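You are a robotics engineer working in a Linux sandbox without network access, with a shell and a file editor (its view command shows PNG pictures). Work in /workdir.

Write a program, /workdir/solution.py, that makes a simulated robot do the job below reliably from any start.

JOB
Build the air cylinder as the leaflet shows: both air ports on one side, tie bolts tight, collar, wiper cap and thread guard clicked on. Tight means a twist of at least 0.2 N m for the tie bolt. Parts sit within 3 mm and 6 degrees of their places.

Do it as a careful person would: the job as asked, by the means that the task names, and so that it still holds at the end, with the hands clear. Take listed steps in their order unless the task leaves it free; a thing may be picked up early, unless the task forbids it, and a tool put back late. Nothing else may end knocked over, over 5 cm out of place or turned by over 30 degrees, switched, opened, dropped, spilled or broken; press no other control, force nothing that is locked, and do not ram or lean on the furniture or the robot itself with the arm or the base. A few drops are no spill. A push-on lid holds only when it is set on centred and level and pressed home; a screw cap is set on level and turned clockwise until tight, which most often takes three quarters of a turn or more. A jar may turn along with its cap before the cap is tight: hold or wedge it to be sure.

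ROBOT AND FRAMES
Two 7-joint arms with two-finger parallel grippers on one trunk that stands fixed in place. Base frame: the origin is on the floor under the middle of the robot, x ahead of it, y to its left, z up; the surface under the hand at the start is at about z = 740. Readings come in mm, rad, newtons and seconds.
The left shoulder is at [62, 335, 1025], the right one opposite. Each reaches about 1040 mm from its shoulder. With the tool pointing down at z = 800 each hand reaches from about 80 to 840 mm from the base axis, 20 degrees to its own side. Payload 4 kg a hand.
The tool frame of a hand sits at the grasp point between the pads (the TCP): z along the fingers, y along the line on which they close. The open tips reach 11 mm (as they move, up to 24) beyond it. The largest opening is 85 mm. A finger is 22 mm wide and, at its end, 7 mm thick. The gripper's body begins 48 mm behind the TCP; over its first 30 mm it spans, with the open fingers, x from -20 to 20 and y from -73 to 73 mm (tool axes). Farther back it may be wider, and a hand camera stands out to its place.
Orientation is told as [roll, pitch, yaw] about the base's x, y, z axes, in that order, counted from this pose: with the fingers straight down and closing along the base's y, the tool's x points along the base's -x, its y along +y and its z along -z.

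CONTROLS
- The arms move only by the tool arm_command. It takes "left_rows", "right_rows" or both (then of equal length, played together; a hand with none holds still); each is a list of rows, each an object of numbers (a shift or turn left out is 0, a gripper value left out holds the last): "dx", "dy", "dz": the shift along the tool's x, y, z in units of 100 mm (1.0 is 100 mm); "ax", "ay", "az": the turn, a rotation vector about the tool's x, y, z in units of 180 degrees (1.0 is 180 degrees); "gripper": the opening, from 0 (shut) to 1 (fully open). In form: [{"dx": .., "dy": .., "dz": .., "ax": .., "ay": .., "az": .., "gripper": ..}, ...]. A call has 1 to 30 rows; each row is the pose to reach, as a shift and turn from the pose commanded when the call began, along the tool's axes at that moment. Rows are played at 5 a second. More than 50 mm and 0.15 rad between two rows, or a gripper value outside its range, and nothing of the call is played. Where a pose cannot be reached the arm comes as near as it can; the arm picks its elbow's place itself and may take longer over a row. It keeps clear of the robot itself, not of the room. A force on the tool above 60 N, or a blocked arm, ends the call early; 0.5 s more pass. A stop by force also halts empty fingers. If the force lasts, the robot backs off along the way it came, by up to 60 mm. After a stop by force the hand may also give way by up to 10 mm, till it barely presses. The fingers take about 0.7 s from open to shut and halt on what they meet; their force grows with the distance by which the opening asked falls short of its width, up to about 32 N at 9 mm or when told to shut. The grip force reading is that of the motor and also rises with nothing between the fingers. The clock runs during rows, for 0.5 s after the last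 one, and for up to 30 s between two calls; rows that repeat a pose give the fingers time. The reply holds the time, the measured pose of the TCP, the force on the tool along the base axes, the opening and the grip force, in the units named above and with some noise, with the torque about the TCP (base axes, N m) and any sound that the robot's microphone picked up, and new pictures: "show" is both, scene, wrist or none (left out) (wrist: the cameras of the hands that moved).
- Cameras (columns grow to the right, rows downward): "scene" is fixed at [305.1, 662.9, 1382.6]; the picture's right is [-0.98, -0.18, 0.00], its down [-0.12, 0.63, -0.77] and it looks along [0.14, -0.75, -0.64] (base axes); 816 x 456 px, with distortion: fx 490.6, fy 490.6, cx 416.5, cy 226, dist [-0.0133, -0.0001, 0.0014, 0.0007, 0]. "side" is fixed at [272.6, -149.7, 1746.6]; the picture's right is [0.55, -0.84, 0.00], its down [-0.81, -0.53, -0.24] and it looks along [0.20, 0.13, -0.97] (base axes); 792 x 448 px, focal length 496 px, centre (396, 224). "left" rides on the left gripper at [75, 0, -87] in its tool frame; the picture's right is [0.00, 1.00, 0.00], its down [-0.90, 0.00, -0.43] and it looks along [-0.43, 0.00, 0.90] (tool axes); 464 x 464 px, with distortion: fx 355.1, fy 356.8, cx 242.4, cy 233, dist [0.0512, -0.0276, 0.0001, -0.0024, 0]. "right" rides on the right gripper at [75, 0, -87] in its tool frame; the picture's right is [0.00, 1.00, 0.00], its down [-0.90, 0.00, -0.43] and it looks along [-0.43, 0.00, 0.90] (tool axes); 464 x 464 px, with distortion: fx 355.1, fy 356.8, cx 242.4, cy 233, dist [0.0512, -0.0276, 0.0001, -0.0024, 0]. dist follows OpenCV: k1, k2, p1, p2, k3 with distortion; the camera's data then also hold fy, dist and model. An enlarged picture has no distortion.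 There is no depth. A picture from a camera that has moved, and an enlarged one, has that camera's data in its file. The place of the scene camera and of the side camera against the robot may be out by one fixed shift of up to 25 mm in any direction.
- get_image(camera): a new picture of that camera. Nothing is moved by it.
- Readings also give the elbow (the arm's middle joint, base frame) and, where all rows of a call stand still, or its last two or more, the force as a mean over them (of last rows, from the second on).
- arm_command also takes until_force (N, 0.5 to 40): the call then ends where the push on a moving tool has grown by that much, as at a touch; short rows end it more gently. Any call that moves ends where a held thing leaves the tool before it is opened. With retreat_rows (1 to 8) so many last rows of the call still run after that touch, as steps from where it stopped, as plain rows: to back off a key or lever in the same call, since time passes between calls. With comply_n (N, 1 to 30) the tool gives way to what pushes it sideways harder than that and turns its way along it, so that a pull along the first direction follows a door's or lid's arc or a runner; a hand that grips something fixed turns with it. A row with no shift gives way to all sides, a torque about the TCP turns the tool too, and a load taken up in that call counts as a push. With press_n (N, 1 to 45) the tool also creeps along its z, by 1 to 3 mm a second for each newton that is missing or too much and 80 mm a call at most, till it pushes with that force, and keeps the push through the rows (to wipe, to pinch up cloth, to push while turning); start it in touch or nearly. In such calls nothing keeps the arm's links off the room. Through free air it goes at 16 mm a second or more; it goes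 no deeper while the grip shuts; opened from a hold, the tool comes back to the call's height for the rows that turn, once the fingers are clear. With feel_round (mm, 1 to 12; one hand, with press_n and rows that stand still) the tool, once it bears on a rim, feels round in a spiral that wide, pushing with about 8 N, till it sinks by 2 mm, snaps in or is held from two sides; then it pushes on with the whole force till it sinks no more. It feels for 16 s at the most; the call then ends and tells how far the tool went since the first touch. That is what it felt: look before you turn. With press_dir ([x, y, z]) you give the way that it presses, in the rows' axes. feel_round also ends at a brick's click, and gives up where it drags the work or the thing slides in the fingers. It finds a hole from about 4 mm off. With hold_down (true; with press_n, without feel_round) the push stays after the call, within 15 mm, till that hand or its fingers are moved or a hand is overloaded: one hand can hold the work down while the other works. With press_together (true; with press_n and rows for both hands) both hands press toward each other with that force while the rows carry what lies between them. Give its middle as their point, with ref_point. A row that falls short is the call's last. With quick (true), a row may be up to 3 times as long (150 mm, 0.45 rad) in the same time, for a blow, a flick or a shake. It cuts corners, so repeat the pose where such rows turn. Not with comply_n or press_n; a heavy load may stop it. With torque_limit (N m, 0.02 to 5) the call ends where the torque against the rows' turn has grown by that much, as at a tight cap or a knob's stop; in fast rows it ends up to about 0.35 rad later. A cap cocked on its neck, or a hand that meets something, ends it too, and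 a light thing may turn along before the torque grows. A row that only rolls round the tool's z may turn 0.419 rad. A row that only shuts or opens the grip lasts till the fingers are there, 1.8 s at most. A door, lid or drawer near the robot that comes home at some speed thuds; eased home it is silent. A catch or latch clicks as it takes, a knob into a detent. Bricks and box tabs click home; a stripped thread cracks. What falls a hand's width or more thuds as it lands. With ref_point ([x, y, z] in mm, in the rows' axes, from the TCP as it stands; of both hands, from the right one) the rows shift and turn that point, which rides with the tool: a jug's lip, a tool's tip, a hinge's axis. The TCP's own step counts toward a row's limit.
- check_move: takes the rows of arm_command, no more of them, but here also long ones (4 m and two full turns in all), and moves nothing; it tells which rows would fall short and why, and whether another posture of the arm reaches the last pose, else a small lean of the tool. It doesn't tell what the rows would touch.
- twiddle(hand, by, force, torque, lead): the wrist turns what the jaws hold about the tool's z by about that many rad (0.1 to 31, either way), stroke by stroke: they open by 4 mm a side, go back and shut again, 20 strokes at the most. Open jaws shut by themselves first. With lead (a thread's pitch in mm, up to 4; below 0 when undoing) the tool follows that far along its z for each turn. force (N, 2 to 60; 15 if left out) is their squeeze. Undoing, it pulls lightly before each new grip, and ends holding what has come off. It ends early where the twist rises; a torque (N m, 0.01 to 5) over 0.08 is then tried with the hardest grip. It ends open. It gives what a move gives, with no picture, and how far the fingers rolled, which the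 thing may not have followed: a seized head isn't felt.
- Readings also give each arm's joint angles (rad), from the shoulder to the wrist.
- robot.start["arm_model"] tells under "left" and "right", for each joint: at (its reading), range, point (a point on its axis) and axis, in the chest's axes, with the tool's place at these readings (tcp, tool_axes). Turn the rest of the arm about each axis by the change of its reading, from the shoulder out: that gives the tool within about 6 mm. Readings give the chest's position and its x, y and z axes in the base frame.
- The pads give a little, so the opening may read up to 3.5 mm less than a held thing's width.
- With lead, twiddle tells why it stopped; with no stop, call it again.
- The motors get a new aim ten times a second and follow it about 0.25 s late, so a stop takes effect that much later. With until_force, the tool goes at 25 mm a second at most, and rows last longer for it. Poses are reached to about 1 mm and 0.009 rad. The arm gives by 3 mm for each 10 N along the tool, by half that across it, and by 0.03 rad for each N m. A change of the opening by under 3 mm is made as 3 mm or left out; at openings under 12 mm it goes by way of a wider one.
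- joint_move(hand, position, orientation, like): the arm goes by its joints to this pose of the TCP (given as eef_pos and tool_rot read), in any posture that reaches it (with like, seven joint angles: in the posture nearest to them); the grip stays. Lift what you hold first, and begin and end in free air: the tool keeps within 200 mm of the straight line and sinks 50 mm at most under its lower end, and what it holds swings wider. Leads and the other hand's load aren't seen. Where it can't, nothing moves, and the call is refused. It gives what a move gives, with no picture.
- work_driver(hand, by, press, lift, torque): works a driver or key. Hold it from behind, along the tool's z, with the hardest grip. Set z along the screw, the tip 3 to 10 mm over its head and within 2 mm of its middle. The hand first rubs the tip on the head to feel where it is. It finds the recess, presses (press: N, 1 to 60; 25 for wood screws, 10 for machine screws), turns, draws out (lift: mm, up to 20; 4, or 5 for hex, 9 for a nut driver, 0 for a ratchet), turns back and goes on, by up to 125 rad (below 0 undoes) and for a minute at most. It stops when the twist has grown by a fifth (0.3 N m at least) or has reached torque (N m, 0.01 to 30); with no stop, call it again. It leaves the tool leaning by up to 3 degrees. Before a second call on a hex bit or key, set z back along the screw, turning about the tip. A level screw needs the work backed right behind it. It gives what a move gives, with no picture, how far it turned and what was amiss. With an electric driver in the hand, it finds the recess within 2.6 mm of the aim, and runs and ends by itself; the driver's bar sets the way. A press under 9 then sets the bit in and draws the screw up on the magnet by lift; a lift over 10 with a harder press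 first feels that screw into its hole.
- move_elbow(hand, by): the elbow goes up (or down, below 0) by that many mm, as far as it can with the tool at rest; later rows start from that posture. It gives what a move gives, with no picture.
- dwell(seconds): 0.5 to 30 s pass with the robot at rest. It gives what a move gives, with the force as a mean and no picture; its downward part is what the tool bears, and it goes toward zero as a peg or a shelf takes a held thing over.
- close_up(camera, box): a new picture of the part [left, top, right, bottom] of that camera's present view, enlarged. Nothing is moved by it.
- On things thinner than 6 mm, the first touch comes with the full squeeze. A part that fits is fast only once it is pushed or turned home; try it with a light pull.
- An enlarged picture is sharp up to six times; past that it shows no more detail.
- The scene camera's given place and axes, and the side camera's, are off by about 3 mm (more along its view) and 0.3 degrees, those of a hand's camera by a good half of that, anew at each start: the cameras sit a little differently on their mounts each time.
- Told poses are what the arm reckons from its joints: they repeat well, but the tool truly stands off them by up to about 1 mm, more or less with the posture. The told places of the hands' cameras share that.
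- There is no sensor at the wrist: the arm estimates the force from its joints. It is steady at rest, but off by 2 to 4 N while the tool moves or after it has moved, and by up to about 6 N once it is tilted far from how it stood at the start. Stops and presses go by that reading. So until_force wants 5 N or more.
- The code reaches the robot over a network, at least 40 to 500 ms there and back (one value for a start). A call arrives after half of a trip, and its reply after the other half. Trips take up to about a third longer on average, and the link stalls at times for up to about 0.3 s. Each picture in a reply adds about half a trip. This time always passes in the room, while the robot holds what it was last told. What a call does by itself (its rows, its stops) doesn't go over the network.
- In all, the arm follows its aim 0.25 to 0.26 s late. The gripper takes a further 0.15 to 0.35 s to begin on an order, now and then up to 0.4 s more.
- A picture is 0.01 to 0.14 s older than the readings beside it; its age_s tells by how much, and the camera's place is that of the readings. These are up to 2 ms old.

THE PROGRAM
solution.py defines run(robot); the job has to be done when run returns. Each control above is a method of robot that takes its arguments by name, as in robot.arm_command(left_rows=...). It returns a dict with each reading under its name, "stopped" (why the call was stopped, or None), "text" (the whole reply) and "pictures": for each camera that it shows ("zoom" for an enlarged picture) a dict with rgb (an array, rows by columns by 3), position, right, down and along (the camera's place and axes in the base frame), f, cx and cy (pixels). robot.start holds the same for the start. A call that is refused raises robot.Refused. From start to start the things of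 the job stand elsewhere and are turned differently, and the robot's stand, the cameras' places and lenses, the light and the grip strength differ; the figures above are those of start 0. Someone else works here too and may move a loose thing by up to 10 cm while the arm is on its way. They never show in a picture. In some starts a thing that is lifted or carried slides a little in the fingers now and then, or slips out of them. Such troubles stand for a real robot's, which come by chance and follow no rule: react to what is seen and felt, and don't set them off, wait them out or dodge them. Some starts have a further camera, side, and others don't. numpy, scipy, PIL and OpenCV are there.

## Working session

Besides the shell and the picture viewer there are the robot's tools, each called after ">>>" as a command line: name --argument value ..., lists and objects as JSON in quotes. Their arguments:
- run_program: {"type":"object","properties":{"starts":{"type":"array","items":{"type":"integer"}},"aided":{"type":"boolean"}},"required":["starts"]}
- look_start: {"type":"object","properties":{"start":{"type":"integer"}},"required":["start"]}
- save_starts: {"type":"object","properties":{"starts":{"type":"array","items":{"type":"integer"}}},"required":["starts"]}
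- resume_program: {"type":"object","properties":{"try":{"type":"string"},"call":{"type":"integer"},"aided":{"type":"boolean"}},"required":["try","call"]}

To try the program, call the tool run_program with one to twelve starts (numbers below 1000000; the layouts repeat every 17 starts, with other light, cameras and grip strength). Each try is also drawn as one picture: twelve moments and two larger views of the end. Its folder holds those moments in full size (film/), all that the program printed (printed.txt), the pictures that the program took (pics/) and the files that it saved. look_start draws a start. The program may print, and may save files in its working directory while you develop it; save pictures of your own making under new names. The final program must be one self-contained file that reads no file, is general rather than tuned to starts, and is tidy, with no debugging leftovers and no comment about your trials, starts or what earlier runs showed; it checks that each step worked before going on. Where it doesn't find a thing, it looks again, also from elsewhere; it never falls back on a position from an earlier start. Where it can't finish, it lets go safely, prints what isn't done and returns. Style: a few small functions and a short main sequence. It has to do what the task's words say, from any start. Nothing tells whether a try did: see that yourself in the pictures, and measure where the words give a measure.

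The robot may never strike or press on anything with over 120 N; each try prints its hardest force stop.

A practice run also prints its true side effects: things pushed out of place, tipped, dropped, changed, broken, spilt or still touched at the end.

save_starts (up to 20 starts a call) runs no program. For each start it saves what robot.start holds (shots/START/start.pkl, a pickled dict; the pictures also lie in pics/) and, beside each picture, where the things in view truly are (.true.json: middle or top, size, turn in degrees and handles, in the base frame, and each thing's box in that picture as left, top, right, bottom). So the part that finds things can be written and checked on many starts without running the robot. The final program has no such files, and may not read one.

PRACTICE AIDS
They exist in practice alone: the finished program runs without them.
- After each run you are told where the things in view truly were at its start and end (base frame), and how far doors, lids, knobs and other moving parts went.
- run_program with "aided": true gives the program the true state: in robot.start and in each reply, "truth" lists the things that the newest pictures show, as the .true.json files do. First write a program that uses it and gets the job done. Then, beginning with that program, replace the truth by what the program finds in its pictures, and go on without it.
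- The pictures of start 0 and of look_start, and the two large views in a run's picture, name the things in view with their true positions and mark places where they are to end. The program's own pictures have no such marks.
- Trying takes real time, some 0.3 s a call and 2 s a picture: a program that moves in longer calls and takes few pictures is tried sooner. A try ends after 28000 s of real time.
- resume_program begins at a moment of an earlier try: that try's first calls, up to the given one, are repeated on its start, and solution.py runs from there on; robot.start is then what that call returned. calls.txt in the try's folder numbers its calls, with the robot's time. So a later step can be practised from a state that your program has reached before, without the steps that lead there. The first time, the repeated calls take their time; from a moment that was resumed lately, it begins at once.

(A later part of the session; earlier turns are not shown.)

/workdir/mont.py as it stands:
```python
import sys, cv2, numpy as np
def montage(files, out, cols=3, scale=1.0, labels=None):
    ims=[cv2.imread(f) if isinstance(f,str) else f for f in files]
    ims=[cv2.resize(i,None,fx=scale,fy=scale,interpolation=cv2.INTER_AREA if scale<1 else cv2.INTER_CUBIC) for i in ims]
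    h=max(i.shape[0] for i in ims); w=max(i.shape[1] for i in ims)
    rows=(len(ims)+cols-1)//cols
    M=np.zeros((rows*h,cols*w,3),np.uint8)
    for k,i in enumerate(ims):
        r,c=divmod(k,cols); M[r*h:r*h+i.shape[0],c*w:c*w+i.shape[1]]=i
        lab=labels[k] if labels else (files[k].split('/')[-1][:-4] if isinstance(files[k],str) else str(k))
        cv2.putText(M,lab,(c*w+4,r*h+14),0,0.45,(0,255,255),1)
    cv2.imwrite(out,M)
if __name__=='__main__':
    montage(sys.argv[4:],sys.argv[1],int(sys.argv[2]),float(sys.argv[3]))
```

```bash
cd /workdir; cat src/h_job.py; cat dev.py; cat x4.py; cat build.py
```

```text
# ---------------------------------------------------------------- the job

# The steps of the leaflet: each part, and where it sits above the underside of the base.
STACK = (('barrel seal', 34), ('bumper ring', 40), ('piston rod', 24.5), ('piston seal', 53.7), ('guide ring', 63),
         ('magnet ring', 73), ('piston seal', 81), ('piston disc', 89.7), ('collar', 98), ('barrel', 38),
         ('stepped seal', 128), ('head', 131))
TOP = (('guide bush', 152), ('wiper cap', 169), ('thread guard', 185))
CROSSWISE = (0, 2, 1, 3)  # the corners of the head, in the order in which their bolts are worked on
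BOLT_START = 30           # the height of a bolt's tip where its thread takes
RUN_DOWN = 33.5           # how far a bolt turns until it is about to bear on the head
TIGHT = 0.32              # N m
ATTEMPTS = 10


def seat(bench, name, height, corner=None):
    """The pose that a part is to have on the cylinder."""
    anchor = bench.anchor()
    place = np.zeros(3) if corner is None else rz(corner * np.pi / 2) @ HOLE
    return Part(name, np.append(anchor.point(place)[:2], bench.base.at[2] + height), anchor.Q)


def seated(part, goal, tolerance=1):
    twist = abs(heading(part.Q @ goal.Q.T)) if part.shape.plate else 0
    return max(abs(part.at[2] - goal.at[2]) / 3, gap(part.at, goal.at) / 5, tilt(part.Q) / 0.08, twist / 0.022) < tolerance


def over_seat(view, home):
    """The pose at or above its seat in which the view shows a part best, and the score.

    A short part may hang askew, and a wide ring may also have slid off the axis and dipped into what is below.
    """
    def settle(guesses, reach):
        part = max((judge(view, guess, reach) for guess in guesses), key=lambda t: t[0])[1]
        at, Q, _ = view.fit(part.gauge, part.at, part.Q, 1, (0.4, 0.4, 2, 0.03, 0.03, 0.03))
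        sunk = home.at[2] - at[2] + part.shape.radius * tilt(Q)
        score, part = judge(view, Part(home.name, at, Q), 0)
        if short and home.shape.colour is METAL:  # glare on the blue seal below it looks a little like such a ring
            score *= colour_match(view, part)
        return score * (sunk < 2.5 + slack or tilt(Q) < 0.08), part

    slack, short = 12 if RECIPES[home.name].inside else 0, home.shape.height < 20
    found = [settle([home.raised(h) for h in np.arange(-3, 48, 1.5)], 0.7)]
    if found[0][0] < (0.4 if slack else 0.25) and short:
        askew = product(range(-6, 10, 3) if slack else range(0, 44, 3), range(0, slack + 1, 4), SPINS[::3], (0.15, 0.3))
        found.append(settle([Part(home.name, home.at + rz(a) @ [-off, 0, h + slope * home.shape.radius], rz(a) @ ry(slope))
                             for h, off, a, slope in askew], 2.5))
    return max(found, key=lambda t: t[0])


def inspect(cell, goal):
    """Looks for a part on the cylinder, from a second side unless it is seen in the pose that `goal()` gives."""
    face, yaws, found = goal().shape.face[2] * UP, SPINS, [(0.3 if goal().gauge is KNOB else 0.18, None)]
    for _ in range(2):
        arm = view_cylinder(cell, cell.arms, goal().at + face + 10 * UP, yaws)
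        home = goal()
        view = arm.zoom(np.vstack([home.showpiece(), home.raised(45).showpiece()]), 6)
        score, part = over_seat(view.hide(cell.bench.in_front_of(None, (home.at + face)[2] + 2)), home)
        found.append((score * (1.3 if seated(part, home) else 1), part))
        if score > found[0][0] and seated(part, home):
            break
        yaws = yaws[np.cos(yaws - heading(arm.R @ DOWN)) < 0.4]
    return max(found, key=lambda t: t[0])[1]


def trace(cell, goal):
    """Looks for a part on the cylinder, and all the way up the rod if it is one that may jam there."""
    snug = 0 < goal().shape.profile[:, 0].min() < 9
    for lift in np.arange(0, cell.bench.summit() - goal().at[2], 50) if snug else [0]:
        part = inspect(cell, lambda: goal().raised(lift))
        if part:
            return part
    return None


def gather(arm, tips):
    """Closes the fingers round the barrel seal, with their tips kept at one point, which pushes it onto the axis."""
    start, R = arm.aim
    arm.move(tips - tip(OPEN) * R[:, 2], step=3, touch=6)
    for opening in range(OPEN - 4, 52, -4):
        arm.move(tips - tip(opening) * R[:, 2], opening=opening)
    arm.grip(70)
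    arm.move(start, step=8)


def press_home(cell, part, home, force):
    """Pushes a part down with the tips of the fingers, which straddle the rod; one of them meets its high side."""
    opening, top = 2 * part.shape.face[0] + 2.3, part.shape.height
    above, wide = part.at[2] - home.at[2] + 20, OPEN if part.name == 'barrel seal' else opening + 11
    hand, spins = cloud(wide, opening), np.array([rz(a) for a in SPINS])
    relief, options = cell.bench.relief(cell.bench.flush_with(part)), []
    for arm, lean in product(cell.arms, (0, 0.3, -0.3, 0.56, -0.56, 0.7, -0.7)):
        R = spins @ tool(0, lean)
        at = home.at + top * UP - R @ [11 * np.sign(lean), 0, tip(opening)]
        costs = effort(arm, relief, at, R, hand, above) + cell.change_over(arm) + 40 * abs(spins[..., 0] @ part.Q[:, 2])
        options.append((costs.min(), arm, at[costs.argmin()], R[costs.argmin()]))
    cost, arm, at, R = min(options, key=lambda t: t[0])
    if np.isfinite(cost):
        cell.travel(arm, at + above * UP, R, wide)
        if part.name == 'barrel seal':
            gather(arm, at + tip(opening) * R[:, 2] - (top - 1.5) * UP)
        arm.grip(opening)
        arm.move(at - 3 * UP, step=3, touch=6)
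        arm.press(force)
        arm.rise(15)
        arm.grip(opening + 11)


def best_plan(cell, parts, goal, entry):
    """The plan for that one of the parts which is best brought to the goal, and the part. A fallen one comes first."""
    options = [(plan_carry(cell, part, goal, entry, RECIPES[part.name]), part) for part in parts]
    return min(options, key=lambda t: t[0].cost + 12 * t[1].upright)


def fetch(cell, goal, astray=None):
    """Carries a loose part to the cylinder; by way of the table if it has fallen over, or if one arm can't.

    `astray` is a part that sits badly on the cylinder, and is to be set on anew.
    """
    bench, name, entry = cell.bench, goal().name, cell.bench.summit()
    if not astray and name in bench.missing():
        raise Trouble(f'a {name} is not found')
    seen = astray and astray.shape.colour is not METAL and examine(cell, name, astray.middle)[1]
    if seen and np.linalg.norm(seen.middle - astray.middle) < 12:
        astray = seen
    for detours_left in (2, 1, 0):
        plan, part = best_plan(cell, [astray] if astray else [p for p in bench.loose if p.name == name], goal(), entry)
        bar = plan.cost + 8 if not part.upright and name != 'tie bolt' else plan.cost - 6
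        if astray and plan.cost < 8 or bar < 2 or not detours_left:
            break
        detour, spot = plan_aside(cell, part)
        if detour.cost + 12 * (not spot or not spot.upright) >= bar:
            break
        set_aside(cell, part, detour, spot)
        astray = None
    if plan.arm is None:
        if part.shape.reversible and tilt(part.Q) > 1.3:
            part.at, part.Q = part.reversed()
        raise Trouble(f'no arm can bring the {name} to the cylinder')
    if cell.witness is not plan.arm:
        view_cylinder(cell, [plan.arm], bench.anchor().point([0, 0, 40]))
    pick(cell, part, plan)
    put(cell, plan, goal, entry)


def reject(cell, part):
    """Takes a part off that sits in its place but does not click, and notes that it is upside down."""
    plan, spot = plan_aside(cell, part)
    if plan.arm is None:
        raise Trouble(f'no arm can take the {part.name} off')
    set_aside(cell, part, plan, spot)
    spot.at, spot.Q = spot.reversed()


def mount(cell, attempt, name, height, corner=None):
    """Sets one part in its place and checks that it sits there."""
    def goal():
        return seat(cell.bench, name, height, corner)

    def clicked():
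        return RECIPES[name].clicks and any('snap' in arm.sounds for arm in cell.arms)

    def home(part, tolerance=1):
        return seated(part, goal(), tolerance) and (clicked() or not RECIPES[name].clicks)

    part = trace(cell, goal) if attempt else None
    if not clicked() and (part is None or attempt % 2 == 0 and not home(part)):
        if attempt and part is None:
            retrieve(cell, name)
        if part and part.shape.reversible and seated(part, goal()):
            reject(cell, part)
            part = None
        fetch(cell, goal, part)
        part = inspect(cell, goal)
    if part and name != 'tie bolt' and not home(part, 0.55 if RECIPES[name].inside else 1):
        press_home(cell, part, goal(), min(CLICK + 3 * attempt, 40))
        part = inspect(cell, goal)
    if part is None:
        raise Trouble(f'the {name} is not seen on the cylinder')
    if not home(part):
        raise Trouble(f'the {name} is not home')
    cell.bench.built.append(Part(name, goal().at, rz(heading(part.Q))))
    for arm in cell.arms:
        arm.sounds = ''


def screw(cell, bolt, angle):
    """Turns a bolt clockwise by `angle`, or until it is tight. Returns how far it went and whether it is tight."""
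    grasp, spins = upright_grasp('tie bolt', 0, 151, 24.8), np.array([rz(a) for a in SPINS])
    at, R = tool_pose(grasp, bolt, spins)
    relief = cell.bench.relief([bolt] + cell.bench.flush_with(bolt))
    costs = np.array([effort(arm, relief, at, R, cloud(38, 24.6), 30) + cell.change_over(arm)
                      + arm.strain(at, rz(1.3) @ R) + arm.strain(at, rz(-1.3) @ R) for arm in cell.arms])
    i, k = np.unravel_index(costs.argmin(), costs.shape)
    arm = cell.arms[i]
    cell.travel(arm, at[k] + 30 * UP, R[k], 38)
    locate_cylinder(cell, arm)
    knob = tool_pose(grasp, bolt)[0]
    if arm.move(knob, step=4, touch=6) and arm.at[2] > knob[2] + 2.5:
        raise arm.mishap('the fingers do not get down round the knob')
    turned, stopped = 0, ''
    while angle - turned > 0.2 and not stopped:
        reply = cell.robot.twiddle(hand=arm.hand, by=float(min(angle - turned, 31)), force=25, torque=TIGHT, lead=1)
        turned, stopped = turned + reply['fingers rolled'], arm.read(reply)
        bolt.at = bolt.at - reply['fingers rolled'] / (2 * np.pi) * UP
    arm.rise(25)
    return turned, 'torque' in stopped


def tighten(cell, attempt):
    """Runs the bolts down, then goes round them crosswise until none of them gives any more."""
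    bolts = [part for part in cell.bench.built if part.name == 'tie bolt']
    for bolt in bolts:
        left = RUN_DOWN - (cell.bench.base.at[2] + BOLT_START - bolt.at[2]) * 2 * np.pi
        if left > 1:
            screw(cell, bolt, left)
    for _ in range(8):
        results = [screw(cell, bolt, 2.5) for bolt in bolts]
        if all(tight and turned < 1 for turned, tight in results):
            return
    raise Trouble('the bolts do not get tight')


def get_ready(cell, attempt):
    """Finds the parts, calibrates the cameras, and brings the base within reach of both arms if it is far off."""
    for arm in cell.arms:
        arm.read(cell.robot.move_elbow(hand=arm.hand, by=100))
    survey(cell, attempt)
    for name in cell.bench.missing() * bool(cell.bench.built):
        retrieve(cell, name)
    if cell.bench.missing():
        raise Trouble('not found: ' + ', '.join(cell.bench.missing()))
    for arm in cell.arms[::-1]:
        if not arm.correction.any():
            calibrate(cell, arm)
    base = cell.bench.base
    if remoteness(cell, base.at) > 80:
        plan, spot = plan_aside(cell, base)
        if plan.arm and remoteness(cell, spot.at) < remoteness(cell, base.at) - 50:
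            set_aside(cell, base, plan, spot)


def persist(cell, task, *args):
    """Carries out a task. After a trouble it empties the hand, looks the bench over, and tries again."""
    for attempt in range(ATTEMPTS):
        try:
            put_back(cell)
            if attempt and task is not get_ready:
                survey(cell, attempt - 1)
            return task(cell, attempt, *args)
        except cell.faults as fault:
            print(f'Trouble: {fault}')
    raise Trouble('it went wrong too often')


def leave(cell):
    """Lets go of whatever is held, and takes the hands clear."""
    for step in (put_back, set_down, Cell.park):
        try:
            step(cell)
        except cell.faults as fault:
            print(f'Trouble: {fault}')


def run(robot):
    cell = Cell(robot)
    steps = [('find the parts', get_ready)]
    steps += [(f'mount the {name}', mount, name, height) for name, height in STACK]
    steps += [(f'set in tie bolt {k + 1}', mount, 'tie bolt', BOLT_START, corner) for k, corner in enumerate(CROSSWISE)]
    steps += [('tighten the tie bolts', tighten)]
    steps += [(f'mount the {name}', mount, name, height) for name, height in TOP]
    try:
        while steps:
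            persist(cell, *steps[0][1:])
            steps.pop(0)
        print('The cylinder is assembled.')
    except Trouble:
        print('Not done: ' + '; '.join(step[0] for step in steps))
    finally:
        leave(cell)


# ================= development only
import time as _time, pickle as _pickle, base64 as _b64, traceback as _tb, os as _os
np.set_printoptions(precision=2, suppress=True, linewidth=250)
_LOG = open('log.txt', 'w'); _S = dict(calls=0, t=0, depth=0)
def log(*a): print(*a, file=_LOG, flush=True)
def _deg(Q): return np.degrees([-Q[1, 2], Q[0, 2], heading(Q)]).round(1)
class _Robot:
    def __init__(s, r): s.r = r; s.start = r.start; s.Refused = r.Refused
    def __getattr__(s, name):
        def call(**kw):
            _S['calls'] += 1
            try: r = getattr(s.r, name)(**kw)
            except s.r.Refused as e:
                log(f"  #{_S['calls']} {name} REFUSED {e}"); raise
            _S.setdefault('replies', {})[_S['calls']] = (name, {k: ({c: {x: y for x, y in p.items() if x != 'rgb'} for c, p in v.items()} if k == 'pictures' else v) for k, v in r.items()})
            _S['t'] = r.get('t', _S['t']); h = kw.get('hand') or kw.get('camera') or ('left' if 'left_rows' in kw else 'right')
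            if name in ('close_up', 'get_image'): log(f"  #{_S['calls']} {name} {h}")
            else:
                extra = ' '.join(f'{k}={kw[k]}' for k in ('until_force', 'press_n', 'by') if k in kw)
                log(f"  #{_S['calls']} {name[:5]} {h[0]} t{r['t']} n{len(kw.get(h + '_rows', []))} {extra} p{r[h + '_eef_pos']} F{r[h + '_force']} w{r[h + '_width']}",
                    *([f"rolled {r['fingers rolled']}"] if 'fingers rolled' in r else []), *(['STOP ' + r['stopped'][:70]] if r['stopped'] else []), *([f"HEARD {r['heard']}"] if r.get('heard') else []))
            return r
        return call
_read = Arm.read
def _read2(self, reply, aim=None):
    old = getattr(self, 'aim', None)
    try: return _read(self, reply, aim)
    finally:
        if aim and old and not reply['stopped']: _S.setdefault('errs', []).append((np.linalg.norm(aim[0] - old[0]), *(self.at - aim[0]), *Rotation.from_matrix(self.R @ aim[1].T).as_rotvec()))
        if 'short' in reply['text'] or 'not reach' in reply['text']: log('   TEXT', [l for l in reply['text'].split('\n') if 'short' in l])
Arm.read = _read2
_fit = View.fit
def _fit2(self, shape, at, Q, *a, **k):
    r = _fit(self, shape, at, Q, *a, **k); name = ([n for n in SHAPES if SHAPES[n] is shape] + ['tie bolt'])[0]; p = Part(name, r[0], r[1])
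    try: extra = f'col {colour_match(self, p):.2f} vis {self.in_sight(p):.2f}'
    except Exception: extra = ''
    log(f"    fit {name} {r[0]} moved {r[0] - at} rot {_deg(r[1])} score {r[2]:.2f} {extra}")
    _S.setdefault('fits', []).append((_S['calls'], name, at, Q, r[0], r[1], r[2], self.eye, self.axes, self.grey, np.packbits(self.hidden)))
    return r
View.fit = _fit2
_search = View.search
def _search2(self, shape, at, Q, reach, pivot=np.inf):
    r = _search(self, shape, at, Q, reach, pivot)
    if pivot < 1000:
        log(f'    tip search {reach} moved {r[0] - at} score {r[1]:.2f}')
        if reach < 10: _S.setdefault('fits', []).append((_S['calls'], 'tip', at, Q, r[0], Q, r[1], self.eye, self.axes, self.grey, np.packbits(self.hidden)))
    return r
View.search = _search2
def _wrap(name, show):
    f = globals()[name]
    def g(*a, **k):
        log(f'>> {name}', show(*a, **k)); r = f(*a, **k)
        if name in ('inspect',): log(f'<< {name}', r and (r.at - a[1]().at, _deg(r.Q @ a[1]().Q.T)))
        if name in ('survey',):
            log('<< survey missing', a[0].bench.missing(), 'rack', a[0].bench.rack[0], '; '.join(f'{p.name} {p.at.round()} {tilt(p.Q):.2f}' for p in a[0].bench.built + a[0].bench.loose))
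        if name == 'calibrate': log('<< cal', a[1].correction)
        if name == 'measure_load': log('<< load', a[0].load.at, 'world tilt', _deg(a[0].held().Q))
        if name == 'measure_tip': log('<< tip', a[0].held().at, _S.get('last_search'))
        if name == 'screw': log('<< screw', r)
        return r
    globals()[name] = g
def _lean(plan, part): return round(float(np.arccos(-tool_pose(plan.grasp, part)[1][2, 2])), 2)
_wrap('pick', lambda c, part, plan: f'{part.name} {part.at} {plan.arm.hand} cost {plan.cost:.1f} lean {_lean(plan, part)} rise {plan.rise:.0f}')
_wrap('put', lambda c, plan, goal, entry: f'goal {goal().at} entry {entry:.0f}')
for _n in ('inspect', 'survey', 'calibrate', 'measure_load', 'measure_tip', 'screw', 'press_home', 'set_aside'): _wrap(_n, lambda *a, **k: '')
_persist = persist
def _dump(cell):
    b = cell.bench; P = lambda L: [(p.name, p.at.tolist(), p.Q.tolist()) for p in L]
    return dict(rack=[x.tolist() for x in b.rack], leaflet=[x.tolist() for x in b.leaflet], loose=P(b.loose), built=P(b.built),
                arms=[(a.correction.tolist(), a.grey.tolist(), a.mount.tolist(), {k: a.lens[k] for k in ('f', 'cx', 'cy')}) for a in cell.arms])
def persist(cell, task, *args):
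    _S['step'] = _S.get('step', -1) + 1
    if RESUME and _S['step'] < RESUME['step']: return
    if RESUME and _S['step'] == RESUME['step']:
        b = cell.bench; P = lambda L: [Part(n, np.array(a), np.array(Q)) for n, a, Q in L]
        b.rack, b.leaflet = [tuple(map(np.array, RESUME[k])) for k in ('rack', 'leaflet')]; b.loose, b.built = P(RESUME['loose']), P(RESUME['built'])
        for a, (c, g, m, l) in zip(cell.arms, RESUME['arms']): a.correction, a.grey, a.mount = np.array(c), np.array(g), np.array(m)
    log(f"==== step {_S['step']} {task.__name__} {args} call {_S['calls']} t {_S['t']} real {_time.time() - _S['t0']:.0f}")
    if cell.bench.rack: _S.setdefault('states', {})[_S['step']] = dict(_dump(cell), step=_S['step'], call=_S['calls'])
    if _S['step'] > LAST: raise Trouble('stop')
    if task is tighten and SKIP: return
    return _persist(cell, task, *args)
_print = print
def print(*a, **k):
    if 'file' not in k: log('!!', *a); _print(f"[{_S.get('step')}#{_S['calls']}]", str(a[0])[:90])
    else: _print(*a, **k)
_run = run
_judge = judge
def judge(view, part, reach):
    r = _judge(view, part, reach)
    if reach in (0.7, 2.5) and _S.get('judged') is not None: _S['judged'].append((r[0], r[1], view))
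    return r
_inspect = inspect
def inspect(cell, goal):
    _S['judged'] = []; r = _inspect(cell, goal)
    judged, _S['judged'] = _S['judged'], None
    if judged:
        s, p, v = max(judged, key=lambda t: t[0]); log(f'   judged {s:.2f} dz {p.at[2] - goal().at[2]:.1f} col {colour_match(v, p):.2f} vis {v.in_sight(p):.2f}')
        if r is None: _S.setdefault('fits', []).append((_S['calls'], p.name, goal().at, p.Q, p.at, p.Q, s, v.eye, v.axes, v.grey, np.packbits(v.hidden)))
    return r
def run(robot):
    _S['t0'] = _time.time()
    if RESUME:
        _S['calls'] = RESUME['call']
        robot.start['pictures'] = {h: dict(RESUME['arms'][i][3], rgb=np.zeros((464, 464, 3))) for i, h in enumerate(('left', 'right'))}
    try: _run(_Robot(robot))
    except Exception:
        log(_tb.format_exc()); _print(_tb.format_exc()[-500:])
    _pickle.dump({k: _S.get(k) for k in ('fits', 'states', 'errs', 'replies', 'exams')}, open('dev.pkl', 'wb'))
    import resource; _print('MB', resource.getrusage(resource.RUSAGE_SELF).ru_maxrss // 1024, 't', _S['t'], 'real', round(_time.time() - _S['t0']), 'calls', _S['calls'])
_identify = Bench.identify
def _identify2(self, views, name, near):
    t0 = _time.time(); r = _identify(self, views, name, near)
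    log(f'<< identify {name} near {np.round(near)} views {len(views)} score {r[0]:.2f}', r[1] and (r[1].middle, r[1].Q[:, 2]), f'{_time.time() - t0:.0f}s')
    P = lambda L: [(p.name, p.at, p.Q) for p in L]
    _S.setdefault('exams', []).append(dict(call=_S['calls'], name=name, near=near, score=r[0], part=r[1] and (r[1].at, r[1].Q), bench=(self.rack, self.leaflet, P(self.loose), P(self.built)),
        views=[(v.told, v.eye, v.axes, v.grey, np.packbits(v.hand)) for v in views]))
    return r
Bench.identify = _identify2
_plan_aside = plan_aside
def plan_aside(cell, part):
    t0 = _time.time(); r = _plan_aside(cell, part)
    log(f'<< plan_aside {part.name} cost {r[0].cost:.1f}', r[1] and (r[1].at, r[1].Q[:, 2], r[0].recipe.width), f'{_time.time() - t0:.0f}s'); return r
_best_plan = best_plan
def best_plan(*a):
    t0 = _time.time(); r = _best_plan(*a); log(f'<< best_plan cost {r[0].cost:.1f} {_time.time() - t0:.0f}s'); return r

# experiment: drop some parts on their way
_jump = Arm.jump
def _jump2(self, at, R, joints, splits=2):
    if 'drops' not in _S:
        _S['rng'] = np.random.default_rng(int(abs(self.robot.start['left_eef_pos'] @ np.array([1e3, 1e2, 10]))))
        pool = [1, 2, 3, 4, 5, 6, 7, 8, 9, 10, 11, 12, 13, 15, 18, 19, 20]
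        _S['drops'] = set(_S['rng'].choice(pool, NDROP, replace=False).tolist()); log('DROPS', sorted(_S['drops']))
    if self.load and _S['step'] in _S['drops'] and splits == 2:
        _S['drops'].remove(_S['step']); k = float(np.clip(_S['rng'].uniform(-0.2, 1.3), 0, 1))
        j = self.joints + k * (joints - self.joints); p, Q = (x[0] for x in self.poses(j[None]))
        if k == 1: _jump(self, at, R, joints)
        elif k > 0: _jump(self, p, Q, j)
        load, recipe = self.load, RECIPES[self.load.name]; log('!! DROP', load.name, f'k {k:.2f}', self.held().at); _print('DROP', load.name, round(k, 2), self.held().at.round())
        self.load = None; self.play([self.aim] * 4, self.release - 3 * bool(recipe.inside)); self.play([self.aim] * 4, recipe.squeeze); self.load = load
    return _jump(self, at, R, joints, splits)
Arm.jump = _jump2
NDROP = 5
# usage: build.py [final] [skip] [last=N] [resume=runs/dir:step]
import sys,glob,pickle
a=dict((x.split('=')+[1])[:2] for x in sys.argv[1:])
s=''.join(open(f).read() for f in sorted(glob.glob('/workdir/src/*.py')))
if 'final' not in a:
    res=None
    if 'resume' in a:
        d,k=a['resume'].split(':'); res=pickle.load(open(d+'/dev.pkl','rb'))['states'][int(k)]; print('resume at call',res['call'])
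    s+=f"\n\nSKIP={'skip' in a}; LAST={a.get('last',99)}; RESUME={res!r}\n"+open('/workdir/dev.py').read()
    if 'extra' in a: s+=open(a['extra']).read()
compile(s,'solution.py','exec'); open('/workdir/solution.py','w').write(s); print(len(s.split('\n')),'lines')
```

```bash
cd /workdir; cat lg.sh st.sh r126.py; ./st.sh 061_133 6 | grep -v "^  #" | cut -c1-200 | head -80
```

```text
#!/bin/bash
# lg.sh run_start from to
d=$(ls -d runs/${1/_/_start})
awk -v a=$2 -v b=$3 '/^  #/{c=substr($1,2)+0} c>=a && c<=b' $d/log.txt | sed -e 's/arm_c/c/; s/until_force=/uf/; s/  */ /g' | cut -c1-${4:-170}
#!/bin/bash
# st.sh run_start step [width]
d=$(ls -d runs/${1/_/_start})
awk -v s="==== step $2 " 'index($0,s)==1{f=1;next} /^====/{f=0} f' $d/log.txt | awk '/^  #/{c=$1} /^(<<|>>|!!)/{print c,$0}' | grep -v -E 'measure_load|<< load|>> inspect|cal|survey|best_plan' | sed -e 's/array//g; s/  */ /g; s/\[ /[/g' | cut -c1-${3:-150}
import ol,numpy as np
g=ol.src(); Part=g['Part']; rz=g['rz']
d='runs/060_start126/pics/'
grey=np.median([g['View'](ol.load(d+f'{k}_{h}.png')).grey for k,h in (('341','left'),('345','left'),('348','left'))],0)
greyr=np.median([g['View'](ol.load(d+f'{k}_{h}.png')).grey for k,h in (('353','right'),('356','right'),('359','right'))],0)
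print(grey,greyr)
for a,b in (('362','363'),('368','369'),('384','385'),('418','419'),('705','706')):
  for gr in (grey,greyr):
    v=g['View'](ol.load(d+a+'_zoom.png'),grey=gr)
    ray=v.ray(np.array(v.rgb.shape[:2])/2)[0]; c=v.eye+ray*(779-v.eye[2])/ray[2]; c[2]=740
    s,at,Q=max(((r[2],r[0],r[1]) for r in (v.fit(g['SHAPES']['base'],c,rz(y),8,(2,2,.4,0,0,.1)) for y in np.radians(np.arange(0,90,6)))),key=lambda t:t[0])
    v=g['View'](ol.load(d+b+'_zoom.png'),grey=gr)
    home=Part('piston disc',np.r_[at[:2],740+89.7],Q)
    sc,p=g['over_seat'](v,home)
    s2,p2=g['judge'](v,Part('piston seal',np.r_[at[:2],740+81],Q),1.5)
    print(a,round(s,2),at,'disc',round(sc,2),p.at-home.at,round(g['tilt'](p.Q),2),'col',round(g['colour_match'](v,p),2),'seal',round(s2,2))
#254 >> pick magnet ring [467.73 270.14 740. ] left cost 3.4 lean 0.75 rise 0
#263 >> put goal [445.1 51.9 813. ] entry 940
#269 !! Trouble: the magnet ring slipped out of the fingers
#300 << inspect (([6.23, -0.05, -0.2 ]), ([0.4, 0.1, -178.5]))
#300 >> press_home 
#320 << inspect (([6.24, 0.38, -0.12]), ([0.5, 0.1, -178.6]))
#320 !! Trouble: the magnet ring is not home
#352 << inspect (([2.02, -6.34, 0.3 ]), ([-0.3, -0.1, 135.5]))
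#362 << identify magnet ring near [446. 46. 817.] views 3 score 0.12 (([541.4 , -31.75, 763.29]), ([1. , 0.01, 0.05])) 3s
#362 >> pick magnet ring [446.44 45.71 813.3 ] right cost 2.8 lean 0.74 rise 0
#369 !! Trouble: the fingers missed the magnet ring
#401 << inspect (([5.74, 0.74, -1.47]), ([0.4, 0.8, 5.9]))
#401 >> press_home 
#421 << inspect (([6.85, 0.55, -0.1 ]), ([0.5, -0. , -178.5]))
#421 !! Trouble: the magnet ring is not home
#453 << inspect (([6.94, 0.59, 0.14]), ([0.4, -0.1, -178.9]))
#463 << identify magnet ring near [451. 53. 817.] views 3 score 0.15 (([546.43, -33.14, 772.4 ]), ([0.68, -0.01, 0.74])) 5s
#463 >> pick magnet ring [451.2 52.87 813.14] right cost 3.2 lean 0.75 rise 0
#471 !! Trouble: the fingers missed the magnet ring
#503 << inspect (([6.18, 0.88, -0.18]), ([0.4, 0.2, 0.6]))
#503 >> press_home 
#523 << inspect (([1.73, -5.57, 0.1 ]), ([-0.2, -0.1, 90.3]))
#523 !! Trouble: the magnet ring is not home
#555 << inspect (([1.94, -5.33, -0.15]), ([-0.2, -0.1, 90.4]))
#565 << identify magnet ring near [446. 47. 817.] views 3 score 0.16 (([541.43, -31.33, 762.76]), ([1. , 0.01, 0.05])) 3s
#565 >> pick magnet ring [446.25 46.68 812.85] right cost 3.5 lean 0.75 rise 0
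#573 !! Trouble: the fingers missed the magnet ring
#605 << inspect (([5.94, 0.51, -0.1 ]), ([0.5, -0.1, -178.4]))
#605 >> press_home 
#620 << inspect (([1.08, -3.6 , -2.06]), ([1.3, 0.4, 3.5]))
```

```bash
cd /workdir; cat ol.py sf.py t4.py; ls
```

```text
# offline helpers
import json,glob,os,time,numpy as np,cv2
from mont import montage
from lay import truth
np.set_printoptions(precision=2,suppress=True,linewidth=200)
def src(*names):
    g={}
    exec(compile(''.join(open(f).read() for f in sorted(glob.glob('src/*.py')) if not names or os.path.basename(f)[0] in names),'all','exec'),g); return g
def load(f):
    f=f.replace('.png','').replace('.json','')
    p={k:(np.array(v) if isinstance(v,list) else v) for k,v in json.load(open(f+'.json')).items()}
    p['rgb']=cv2.imread(f+'.png')[:,:,::-1].copy(); return p
def surveys():
    for d in sorted(glob.glob('runs/025_*')+glob.glob('runs/026_*')):
        s=int(d.split('start')[1]); yield s,[load(f) for f in sorted(glob.glob(d+'/pics/*.png')) if '/000_' not in f]
NAMES={'cylinder base':'base','cylinder barrel':'barrel','cylinder head':'head'}
def true_parts(s):
    out=[]
    for t in truth(s%17):
        n=NAMES.get(t['name'],t['name']); c=np.array([*t['centre'][:2],t['foot_top_z'][0]],float); a=np.radians(t['yaw'])
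        if n in('base','head'):
            out.append((n,c,a,t))
        else: out.append((n,c,a,t))
    return out
def draw(v,items,s=1.5):
    im=cv2.resize(v.told['rgb'][:,:,::-1],None,fx=s,fy=s,interpolation=cv2.INTER_CUBIC)
    for S,c,Q,col in items:
        P,uv,n=v.outline(S,np.array(c,float),Q)
        for u in uv: cv2.circle(im,tuple(np.round(((u+0.5)*s-0.5)*8).astype(int)),7,col,-1,cv2.LINE_AA,3)
    return im
def all_surveys():
    seen=set()
    for d in sorted(glob.glob('runs/0[2-9]*')+glob.glob('runs/[1-9]*')):
        s=int(d.split('start')[1])
        if s<17 or s in seen or int(d[5:8])<25: continue
        fs=sorted([f for f in glob.glob(d+'/pics/*.png') if '/000_' not in f],key=lambda f:int(f.split('/')[-1].split('_')[0]))[:6]
        if len(fs)==6 and not any('zoom' in f or 'scene' in f for f in fs): seen.add(s); yield s,fs
# show fits: sf.py runs/dir [from] [to] [name]
import sys,ol,pickle,cv2,numpy as np,glob
from mont import montage
g=ol.src()
def fits(d,lo=0,hi=1e9,name=''):
    D=pickle.load(open(d+'/dev.pkl','rb')); zs=sorted(glob.glob(d+'/pics/*zoom.png'),key=lambda f:int(f.split('/')[-1].split('_')[0]))
    calls=[int(l.split()[0].strip('#')) for l in open(d+'/log.txt') if l.split()[1:2]==['close_up']]
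    zs=zs[len(zs)-len(calls):]
    for f in D['fits']:
        if lo<=f[0]<=hi and name in f[1] and f[0] in calls:
            v=g['View'](ol.load(zs[calls.index(f[0])])); v.eye,v.axes,v.grey=f[7:10]; v.hidden=np.unpackbits(f[10])[:v.hidden.size].reshape(v.hidden.shape).copy()
            yield f,v
if __name__=='__main__':
    ims,labs=[],[]
    for spec in sys.argv[1:]:
        a=spec.split(':'); d=glob.glob('runs/'+a[0].replace('_','_*')+'*')[0]
        for f,v in fits(d,int(a[1]) if a[1:] else 0,int(a[2]) if a[2:] else int(a[1]) if a[1:] else 1e9,a[3] if a[3:] else ''):
            im=ol.draw(v,[(g['SHAPES']['tie bolt'] if f[1]=='tip' else g['Part'](f[1],f[4],f[5]).gauge,f[4],f[5],(0,255,0))],1.0)
            cs=cv2.findContours(v.hidden,cv2.RETR_EXTERNAL,cv2.CHAIN_APPROX_SIMPLE)[0]; cv2.drawContours(im,cs,-1,(0,0,255),1)
            ims.append(im); labs.append(f'{a[0]} #{f[0]} {f[1]} {f[6]:.2f}')
    n=len(ims); montage(ims,'m1.png',min(n,3 if n<=9 else 4),1.0 if n<=9 else 0.8,labs); print(n)
# offline planner test
from ol import *
G=src(); globals().update(G)
import pickle,sys
class FR:
    class Refused(Exception): pass
    start=pickle.load(open('shots/0/start.pkl','rb'))
B=pickle.load(open('benches.pkl','rb'))
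def mk(s):
    c=Cell(FR()); b=c.bench; b.rack,b.leaflet=B[s][:2]; b.loose=[Part(*t) for t in B[s][2]]; b.built=[Part(*t) for t in B[s][3]]
    for a in c.arms: a.at=a.rest*1.
    return c
def lean(plan,part): 
    R=tool_pose(plan.grasp,part)[1]; return np.arccos(-R[2,2])
def one(s):
    c=mk(s); b=c.bench; out=[]; t0=time.time()
    base=b.base
    out.append(f'L{s%17} base {base.at[:2].round()} rem {remoteness(c,base.at):.0f}')
    if remoteness(c,base.at)>80:
        p,g=plan_aside(c,base); out.append(f'MOVE {g.at[:2].round()} {p.cost:.1f}'); b.built[0]=g
    line=[]
    for name,h,*corner in [*STACK,*[('tie bolt',30,k) for k in CROSSWISE],*TOP]:
        goal=seat(b,name,h,*corner); entry=max(x[:,2].max() for p in b.built for x in p.solids())
        plan,part=min(((plan_carry(c,p,goal,entry,RECIPES[name]),p) for p in b.loose if p.name==name),key=lambda t:t[0].cost)
        line.append(f'{name.split()[-1][:3]}:'+(f'{plan.arm.hand[0]}{plan.cost:.1f}'+(f'/{lean(plan,part):.2f}' if lean(plan,part)>0.01 else '') if plan.arm else 'NONE'+str(part.at[:2].round())))
        if plan.cost>8:
            d,g=plan_aside(c,part)
            if d.cost<plan.cost-6: b.loose.remove(part); b.loose.append(g); line[-1]+=f'[aside {d.cost:.1f}/{lean(d,part):.2f} {g.at[:2].round()}'; part=g; plan=plan_carry(c,g,goal,entry,RECIPES[name]); line[-1]+=f' then {plan.cost:.1f}]'
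        b.loose.remove(part)
        k=plan_look(c,c.arms,goal.point([0,0,goal.shape.face[2]]),SPINS,(0.3,.15,.45,0),(200,240,280,330))[0]
        if k>3: line[-1]+=f'(look {k:.1f})'
        b.built.append(goal)
    return ' '.join(out+[' '.join(line)+f' t{time.time()-t0:.0f}'])
if __name__=='__main__':
    from multiprocessing import Pool
    for r in Pool(os.cpu_count()).imap(one,sorted(B,key=lambda s:s%17)): print(r,flush=True)
ba.py
ba2.py
benches.pkl
build.py
calL0.npy
cand.pkl
core.py
dev.py
dv.py
e1.py
e2.py
e3.py
e4.py
e5.py
e6.py
ed.py
endm.py
exp1.py
exp2.py
exp3.py
exp3_full.py
exp4.py
exp5.py
exp_common.py
fitlib.py
lay.py
lg.sh
m1.png
m2.png
meas.py
mont.py
ol.py
pics
r126.py
runs
se.py
sf.py
shots
slides.py
slips.py
solution.py
solution_060.py
src
src_bak1
src_bak2
src_bak3
src_bak4
src_bak5
src_bak6
src_bak7
src_bak8
st.sh
start0
t1.py
t10.py
t11.py
t12.py
t13.py
t14.py
t15.py
t16.py
t17.py
t18.pkl
t18.py
t19.py
t2.py
t20.py
t21.py
t22.py
t23.py
t24.py
t25.py
t26.py
t27.py
t28.py
t29.py
t3.py
t30.py
t31.py
t32.py
t33.py
t34.py
t4.py
t5.py
t6.py
t7.py
t8.py
t9.py
vt.py
x1.py
x10.py
x11.py
x12.py
x13.py
x2.py
x3.py
x4.py
x5.py
x6.py
x7.py
x8.py
x9.py
xlib.py
```

```bash
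cd /workdir; ./lg.sh 061_133 286 325 | grep -v "^ #.* c [lr] " | head -60; ./lg.sh 061_133 600 660 | grep -v "^ #.* c [lr] " | head -60; ls runs/061_start133/pics | sed -n 1,200p | tr '\n' ' '
```

```text
 #286 joint r t649.3 n0 p[689.8, -360.1, 1079.3] F[-0.9, 0.4, -0.2] w85.1
 #288 get_image right
 #289 joint r t653.1 n0 p[419.7, -350.2, 1079.1] F[-0.9, 0.9, 1.0] w85.1
 #291 get_image right
<< survey missing [] rack [566. -42. 740.] base [445. 52. 740.] 0.00; barrel seal [445. 52. 774.] 0.00; bumper ring [445. 52. 780.] 0.00; piston rod [445. 52. 764.] 0.00;
>> inspect 
 #292 joint r t661.4 n0 p[457.1, 8.1, 973.1] F[-0.8, -1.0, 0.6] w85.1
 #294 close_up right
 fit base [444.5 52.2 739.44] moved [-0.6 0.3 -0.56] rot [ 0. -0. 179.2] score 0.87 col 0.56 vis 0.38
 #295 close_up right
 fit magnet ring [445.02 49.32 808.75] moved [ 0.62 -2.19 -1.25] rot [ 2.5 -0.6 -177.1] score 0.45 col 0.43 vis 0.75
 fit magnet ring [446.26 45.58 812.9 ] moved [ 1.56 -4.12 -3.62] rot [ -0.1 0. -90.7] score 0.52 col 0.42 vis 0.76
 #297 joint r t671.3 n0 p[489.6, 52.2, 973.4] F[-0.5, -0.2, 0.1] w85.1
 #299 close_up right
 fit base [444.27 52.03 739.93] moved [-0.23 -0.17 -0.07] rot [ 0. -0. 179.1] score 0.87 col 0.90 vis 0.38
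 #300 close_up right
 fit magnet ring [446.26 52.16 808.4 ] moved [ 1.49 -0.38 -1.6 ] rot [ -0.7 2.8 175.7] score 0.40 col 0.44 vis 0.75
 fit magnet ring [450.5 51.98 812.8 ] moved [ 3.93 -0.55 -3.73] rot [0.4 0.1 0.6] score 0.52 col 0.45 vis 0.76
<< inspect (array([ 6.23, -0.05, -0.2 ]), array([ 0.4, 0.1, -178.5]))
 judged 0.07 dz -3.0 col 0.42 vis 0.75
>> press_home 
 #302 joint r t679.6 n0 p[449.3, 46.4, 975.0] F[0.5, -0.7, 2.1] w85.1
>> inspect 
 #312 joint r t701.8 n0 p[456.0, 8.3, 973.4] F[0.6, 0.8, 1.8] w38.4
 #314 close_up right
 fit base [444.35 52.26 739.55] moved [ 0.08 0.23 -0.45] rot [ 0. -0. 179.2] score 0.88 col 0.66 vis 0.38
 #315 close_up right
 fit magnet ring [444.84 49.94 808.74] moved [ 0.89 -1.63 -1.26] rot [ 2.8 -0.3 -177.9] score 0.45 col 0.43 vis 0.75
 fit magnet ring [446.15 46.03 813.07] moved [ 1.29 -3.73 -3.46] rot [ -0.1 0.1 -90.6] score 0.53 col 0.43 vis 0.76
 #317 joint r t711.5 n0 p[489.5, 52.4, 973.5] F[0.0, -0.8, 0.2] w85.1
 #319 close_up right
 fit base [444.36 52.01 740.06] moved [ 0.01 -0.25 0.06] rot [ 0. -0. 179.2] score 0.87 col 0.86 vis 0.38
 #320 close_up right
 fit magnet ring [449.23 52.34 811.42] moved [4.37 0.13 1.42] rot [ 0.4 1. 173.8] score 0.53 col 0.44 vis 0.76
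 fit magnet ring [450.6 52.39 812.88] moved [ 3.64 -0.12 -3.64] rot [0.5 0.1 0.5] score 0.54 col 0.45 vis 0.76
<< inspect (array([ 6.24, 0.38, -0.12]), array([ 0.5, 0.1, -178.6]))
 judged 0.08 dz -3.0 col 0.42 vis 0.75
!! Trouble: the magnet ring is not home
>> survey 
 #322 joint r t721.2 n0 p[239.5, -330.1, 1120.0] F[-0.6, 0.0, 1.3] w85.1
 #324 joint l t724.8 n0 p[369.6, 240.2, 1079.1] F[-0.6, 1.3, -1.3] w85.1
 #600 close_up right
 fit magnet ring [445.18 48.2 811.13] moved [ 0.91 -4.07 1.13] rot [ 1.2 0.3 174.6] score 0.51 col 0.42 vis 0.76
 fit magnet ring [445.65 46.49 813.03] moved [ 1.38 -3.39 -3.49] rot [ -0.1 0. -90.8] score 0.54 col 0.42 vis 0.76
 #602 joint r t1318.5 n0 p[489.6, 52.9, 973.5] F[-1.3, -0.6, 1.8] w85.1
 #604 close_up right
 fit base [444.42 52.25 739.91] moved [ 0.05 -0.13 -0.09] rot [ 0. 0. 179.2] score 0.86 col 0.82 vis 0.38
 #605 close_up right
 fit magnet ring [449.39 52.74 811.87] moved [4.77 0.29 1.87] rot [ 0.5 0.7 -179. ] score 0.52 col 0.44 vis 0.76
 fit magnet ring [450.36 52.75 812.9 ] moved [ 3.94 -0.29 -3.62] rot [ 0.5 -0.1 0.7] score 0.53 col 0.43 vis 0.76
<< inspect (array([ 5.94, 0.51, -0.1 ]), array([ 0.5, -0.1, -178.4]))
 judged 0.07 dz -3.0 col 0.40 vis 0.75
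>> press_home 
 #607 joint r t1333.7 n0 p[450.7, 47.9, 974.9] F[0.3, -1.3, 2.1] w85.1
>> inspect 
 #617 joint r t1364.8 n0 p[456.3, 8.5, 973.7] F[-0.2, -0.1, 3.3] w38.7
 #619 close_up right
 fit base [444.61 52.74 739.69] moved [ 0.2 0.49 -0.31] rot [ 0. -0. 179.2] score 0.88 col 0.67 vis 0.38
 #620 close_up right
 fit magnet ring [445.69 49.14 810.94] moved [ 1.48 -3.5 0.94] rot [ 1.3 0.4 -177.3] score 0.53 col 0.42 vis 0.76
 fit magnet ring [446.33 46.59 813.8 ] moved [ 1.51 -3.95 -2.72] rot [ -0.5 0. -89.4] score 0.55 col 0.41 vis 0.76
<< inspect (array([ 1.08, -3.6 , -2.06]), array([1.3, 0.4, 3.5]))
 judged 0.08 dz -3.0 col 0.36 vis 0.76
==== step 7 mount ('piston seal', 81) call 620 t 1367.6 real 672
<< best_plan cost 4.4 0s
>> pick piston seal [497.33 -87.37 740. ] right cost 4.4 lean 0.75 rise 0
 #622 joint r t1380.3 n0 p[490.5, -85.1, 975.5] F[-2.1, -0.2, -0.1] w85.1
 #624 close_up right
 fit piston seal [497.31 -87.5 740.32] moved [-0.03 -0.13 0.32] rot [-0. -0. 0.] score 0.51 col 0.98 vis 1.00
>> put goal [444.61 52.74 821. ] entry 940
 #631 joint r t1400.1 n0 p[438.2, 51.2, 984.7] F[-0.8, -0.7, 1.1] w48.6
>> measure_load 
 #633 close_up right
 fit piston seal [444.66 53.13 953.03] moved [-0.27 -0.05 0.1 ] rot [ 0.2 -0. 29. ] score 0.53 col 0.67 vis 0.92
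<< load [11.99 0.16 22.46] world tilt [ 0.2 -0. 29. ]
 #634 close_up right
 fit base [444.61 52.74 740. ] moved [0. 0. 0.] rot [ -0. 0. 179.2] score 0.00 col 0.99 vis 0.01
>> inspect 
 #641 joint r t1427.8 n0 p[444.7, 7.7, 973.5] F[0.5, -0.2, 0.6] w62.7
 #643 close_up right
 fit base [444.66 52.56 739.56] moved [ 0.04 -0.17 -0.44] rot [ 0. -0. 179.2] score 0.81 col 0.48 vis 0.38
 #644 close_up right
 fit piston seal [444. 53.46 819.69] moved [-0.26 0.09 -1.31] rot [ -3. 1.5 179.5] score 0.26 col 0.70 vis 0.86
 fit piston seal [447.33 49.89 823.34] moved [ 0.98 -0.78 -1.32] rot [ -6.8 -11.2 178.9] score 0.24 col 0.60 vis 0.86
 #646 joint r t1438.3 n0 p[487.7, 41.2, 973.6] F[0.4, -0.3, 2.3] w85.1
 #648 close_up right
 fit base [444.32 52.69 739.99] moved [-0.34 0.13 -0.01] rot [ 0. -0. 179.1] score 0.89 col 0.93 vis 0.38
 #649 close_up right
 fit piston seal [444.84 52.8 814.09] moved [-0.28 -0.39 -3.91] rot [ 0.1 -0.4 179.6] score 0.55 col 0.76 vis 0.86
<< inspect (array([ 0.52, 0.11, -6.91]), array([ 0.1, -0.4, 0.5]))
 judged 0.17 dz -3.0 col 0.81 vis 0.86
>> press_home 
 #651 joint r t1451.0 n0 p[444.2, 45.3, 975.1] F[0.3, 1.3, 3.7] w85.1
>> inspect 
 #660 joint r t1479.4 n0 p[444.2, 7.5, 973.7] F[-0.6, 0.1, 2.7] w38.4
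000_left.json 000_left.png 000_right.json 000_right.png 000_scene.json 000_scene.png 000_side.json 000_side.png 011_left.json 011_left.png 015_left.json 015_left.png 019_left.json 019_left.png 025_right.json 025_right.png 029_right.json 029_right.png 032_right.json 032_right.png 037_zoom.json 037_zoom.png 042_zoom.json 042_zoom.png 048_zoom.json 048_zoom.png 053_zoom.json 053_zoom.png 061_zoom.json 061_zoom.png 066_zoom.json 066_zoom.png 072_zoom.json 072_zoom.png 077_zoom.json 077_zoom.png 082_zoom.json 082_zoom.png 087_zoom.json 087_zoom.png 097_zoom.json 097_zoom.png 099_zoom.json 099_zoom.png 1000_zoom.json 1000_zoom.png 1002_zoom.json 1002_zoom.png 1004_zoom.json 1004_zoom.png 1006_zoom.json 1006_zoom.png 1007_zoom.json 1007_zoom.png 1018_zoom.json 1018_zoom.png 1019_zoom.json 1019_zoom.png 1022_zoom.json 1022_zoom.png 1031_zoom.json 1031_zoom.png 1033_zoom.json 1033_zoom.png 1035_zoom.json 1035_zoom.png 1037_zoom.json 1037_zoom.png 1038_zoom.json 1038_zoom.png 1048_zoom.json 1048_zoom.png 1049_zoom.json 1049_zoom.png 1052_zoom.json 1052_zoom.png 1061_zoom.json 1061_zoom.png 1063_zoom.json 1063_zoom.png 1065_zoom.json 1065_zoom.png 1067_zoom.json 1067_zoom.png 1068_zoom.json 1068_zoom.png 1073_zoom.json 1073_zoom.png 1075_zoom.json 1075_zoom.png 1077_zoom.json 1077_zoom.png 1079_zoom.json 1079_zoom.png 1080_zoom.json 1080_zoom.png 108_zoom.json 108_zoom.png 1091_zoom.json 1091_zoom.png 1092_zoom.json 1092_zoom.png 1095_zoom.json 1095_zoom.png 109_zoom.json 109_zoom.png 1105_zoom.json 1105_zoom.png 1115_zoom.json 1115_zoom.png 1127_zoom.json 1127_zoom.png 1138_zoom.json 1138_zoom.png 1145_zoom.json 1145_zoom.png 114_zoom.json 114_zoom.png 1152_zoom.json 1152_zoom.png 1159_zoom.json 1159_zoom.png 1167_zoom.json 1167_zoom.png 1175_zoom.json 1175_zoom.png 1182_zoom.json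 1182_zoom.png 1189_zoom.json 1189_zoom.png 1196_zoom.json 1196_zoom.png 1203_zoom.json 1203_zoom.png 120_left.json 120_left.png 1210_zoom.json 1210_zoom.png 1217_zoom.json 1217_zoom.png 1225_zoom.json 1225_zoom.png 1234_zoom.json 1234_zoom.png 1235_zoom.json 1235_zoom.png 1243_zoom.json 1243_zoom.png 1244_zoom.json 1244_zoom.png 1247_zoom.json 1247_zoom.png 124_left.json 124_left.png 1256_zoom.json 1256_zoom.png 1257_zoom.json 1257_zoom.png 1267_zoom.json 1267_zoom.png 1268_zoom.json 1268_zoom.png 1273_zoom.json 1273_zoom.png 1276_zoom.json 1276_zoom.png 127_left.json 127_left.png 1285_zoom.json 1285_zoom.png 1286_zoom.json 1286_zoom.png 1296_zoom.json 1296_zoom.png 1297_zoom.json 1297_zoom.png 133_right.json 133_right.png 136_right.json 136_right.png 139_right.json 139_right.png 143_zoom.json 143_zoom.png 144_zoom.json 144_zoom.png 149_zoom.json 149_zoom.png 150_zoom.json 150_zoom.png 154_zoom.json 154_zoom.png 159_zoom.json 159_zoom.png 163_zoom.json 163_zoom.png 168_zoom.json 168_zoom.png 178_zoom.json 178_zoom.png 
```

```bash
cd /workdir; ls -d runs/0[4-9]* | while read d; do [ -f $d/dev.pkl ] && echo -n "$(basename $d):$(grep -c '^====' $d/log.txt) "; done; echo; nproc; df -h /workdir | tail -1; grep -l over_seat t*.py
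```

```text
040_start85:21 040_start86:12 040_start87:21 040_start88:2 040_start89:21 040_start90:21 040_start91:2 040_start92:12 041_start85:6 041_start87:6 041_start88:6 041_start89:6 043_start85:5 043_start87:5 043_start88:5 043_start92:5 044_start85:4 044_start87:4 044_start88:4 044_start92:4 045_start85:2 045_start87:2 045_start88:2 045_start92:1 046_start85:5 046_start87:5 046_start88:5 046_start92:7 047_start100:21 047_start101:21 047_start102:21 047_start103:21 047_start104:21 047_start105:21 047_start106:21 047_start108:21 049_start107:21 049_start109:21 049_start110:21 049_start111:21 049_start112:21 049_start113:14 049_start114:21 049_start115:21 049_start116:21 049_start117:21 049_start118:21 049_start119:21 050_start113:1 051_start113:2 052_start200:21 052_start201:21 052_start202:21 052_start203:9 052_start204:2 052_start205:21 052_start206:21 052_start207:21 053_start203:3 054_start116:1 055_start113:2 056_start100:2 057_start208:2 057_start209:21 057_start210:21 057_start211:2 057_start212:21 057_start213:21 057_start214:21 057_start215:12 058_start200:3 058_start201:3 058_start202:3 058_start203:3 058_start204:3 058_start205:3 058_start208:3 058_start211:2 059_start200:3 059_start201:3 059_start203:3 059_start204:3 059_start205:3 059_start208:3 059_start211:3 061_start126:21 061_start131:21 061_start132:21 061_start133:21 061_start134:20 061_start135:21 061_start136:21 061_start137:21 061_start138:20 061_start139:21 061_start140:21 061_start141:21 
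2
/dev/vda        252G   11G   72G  13% /
t26.py
t34.py
```

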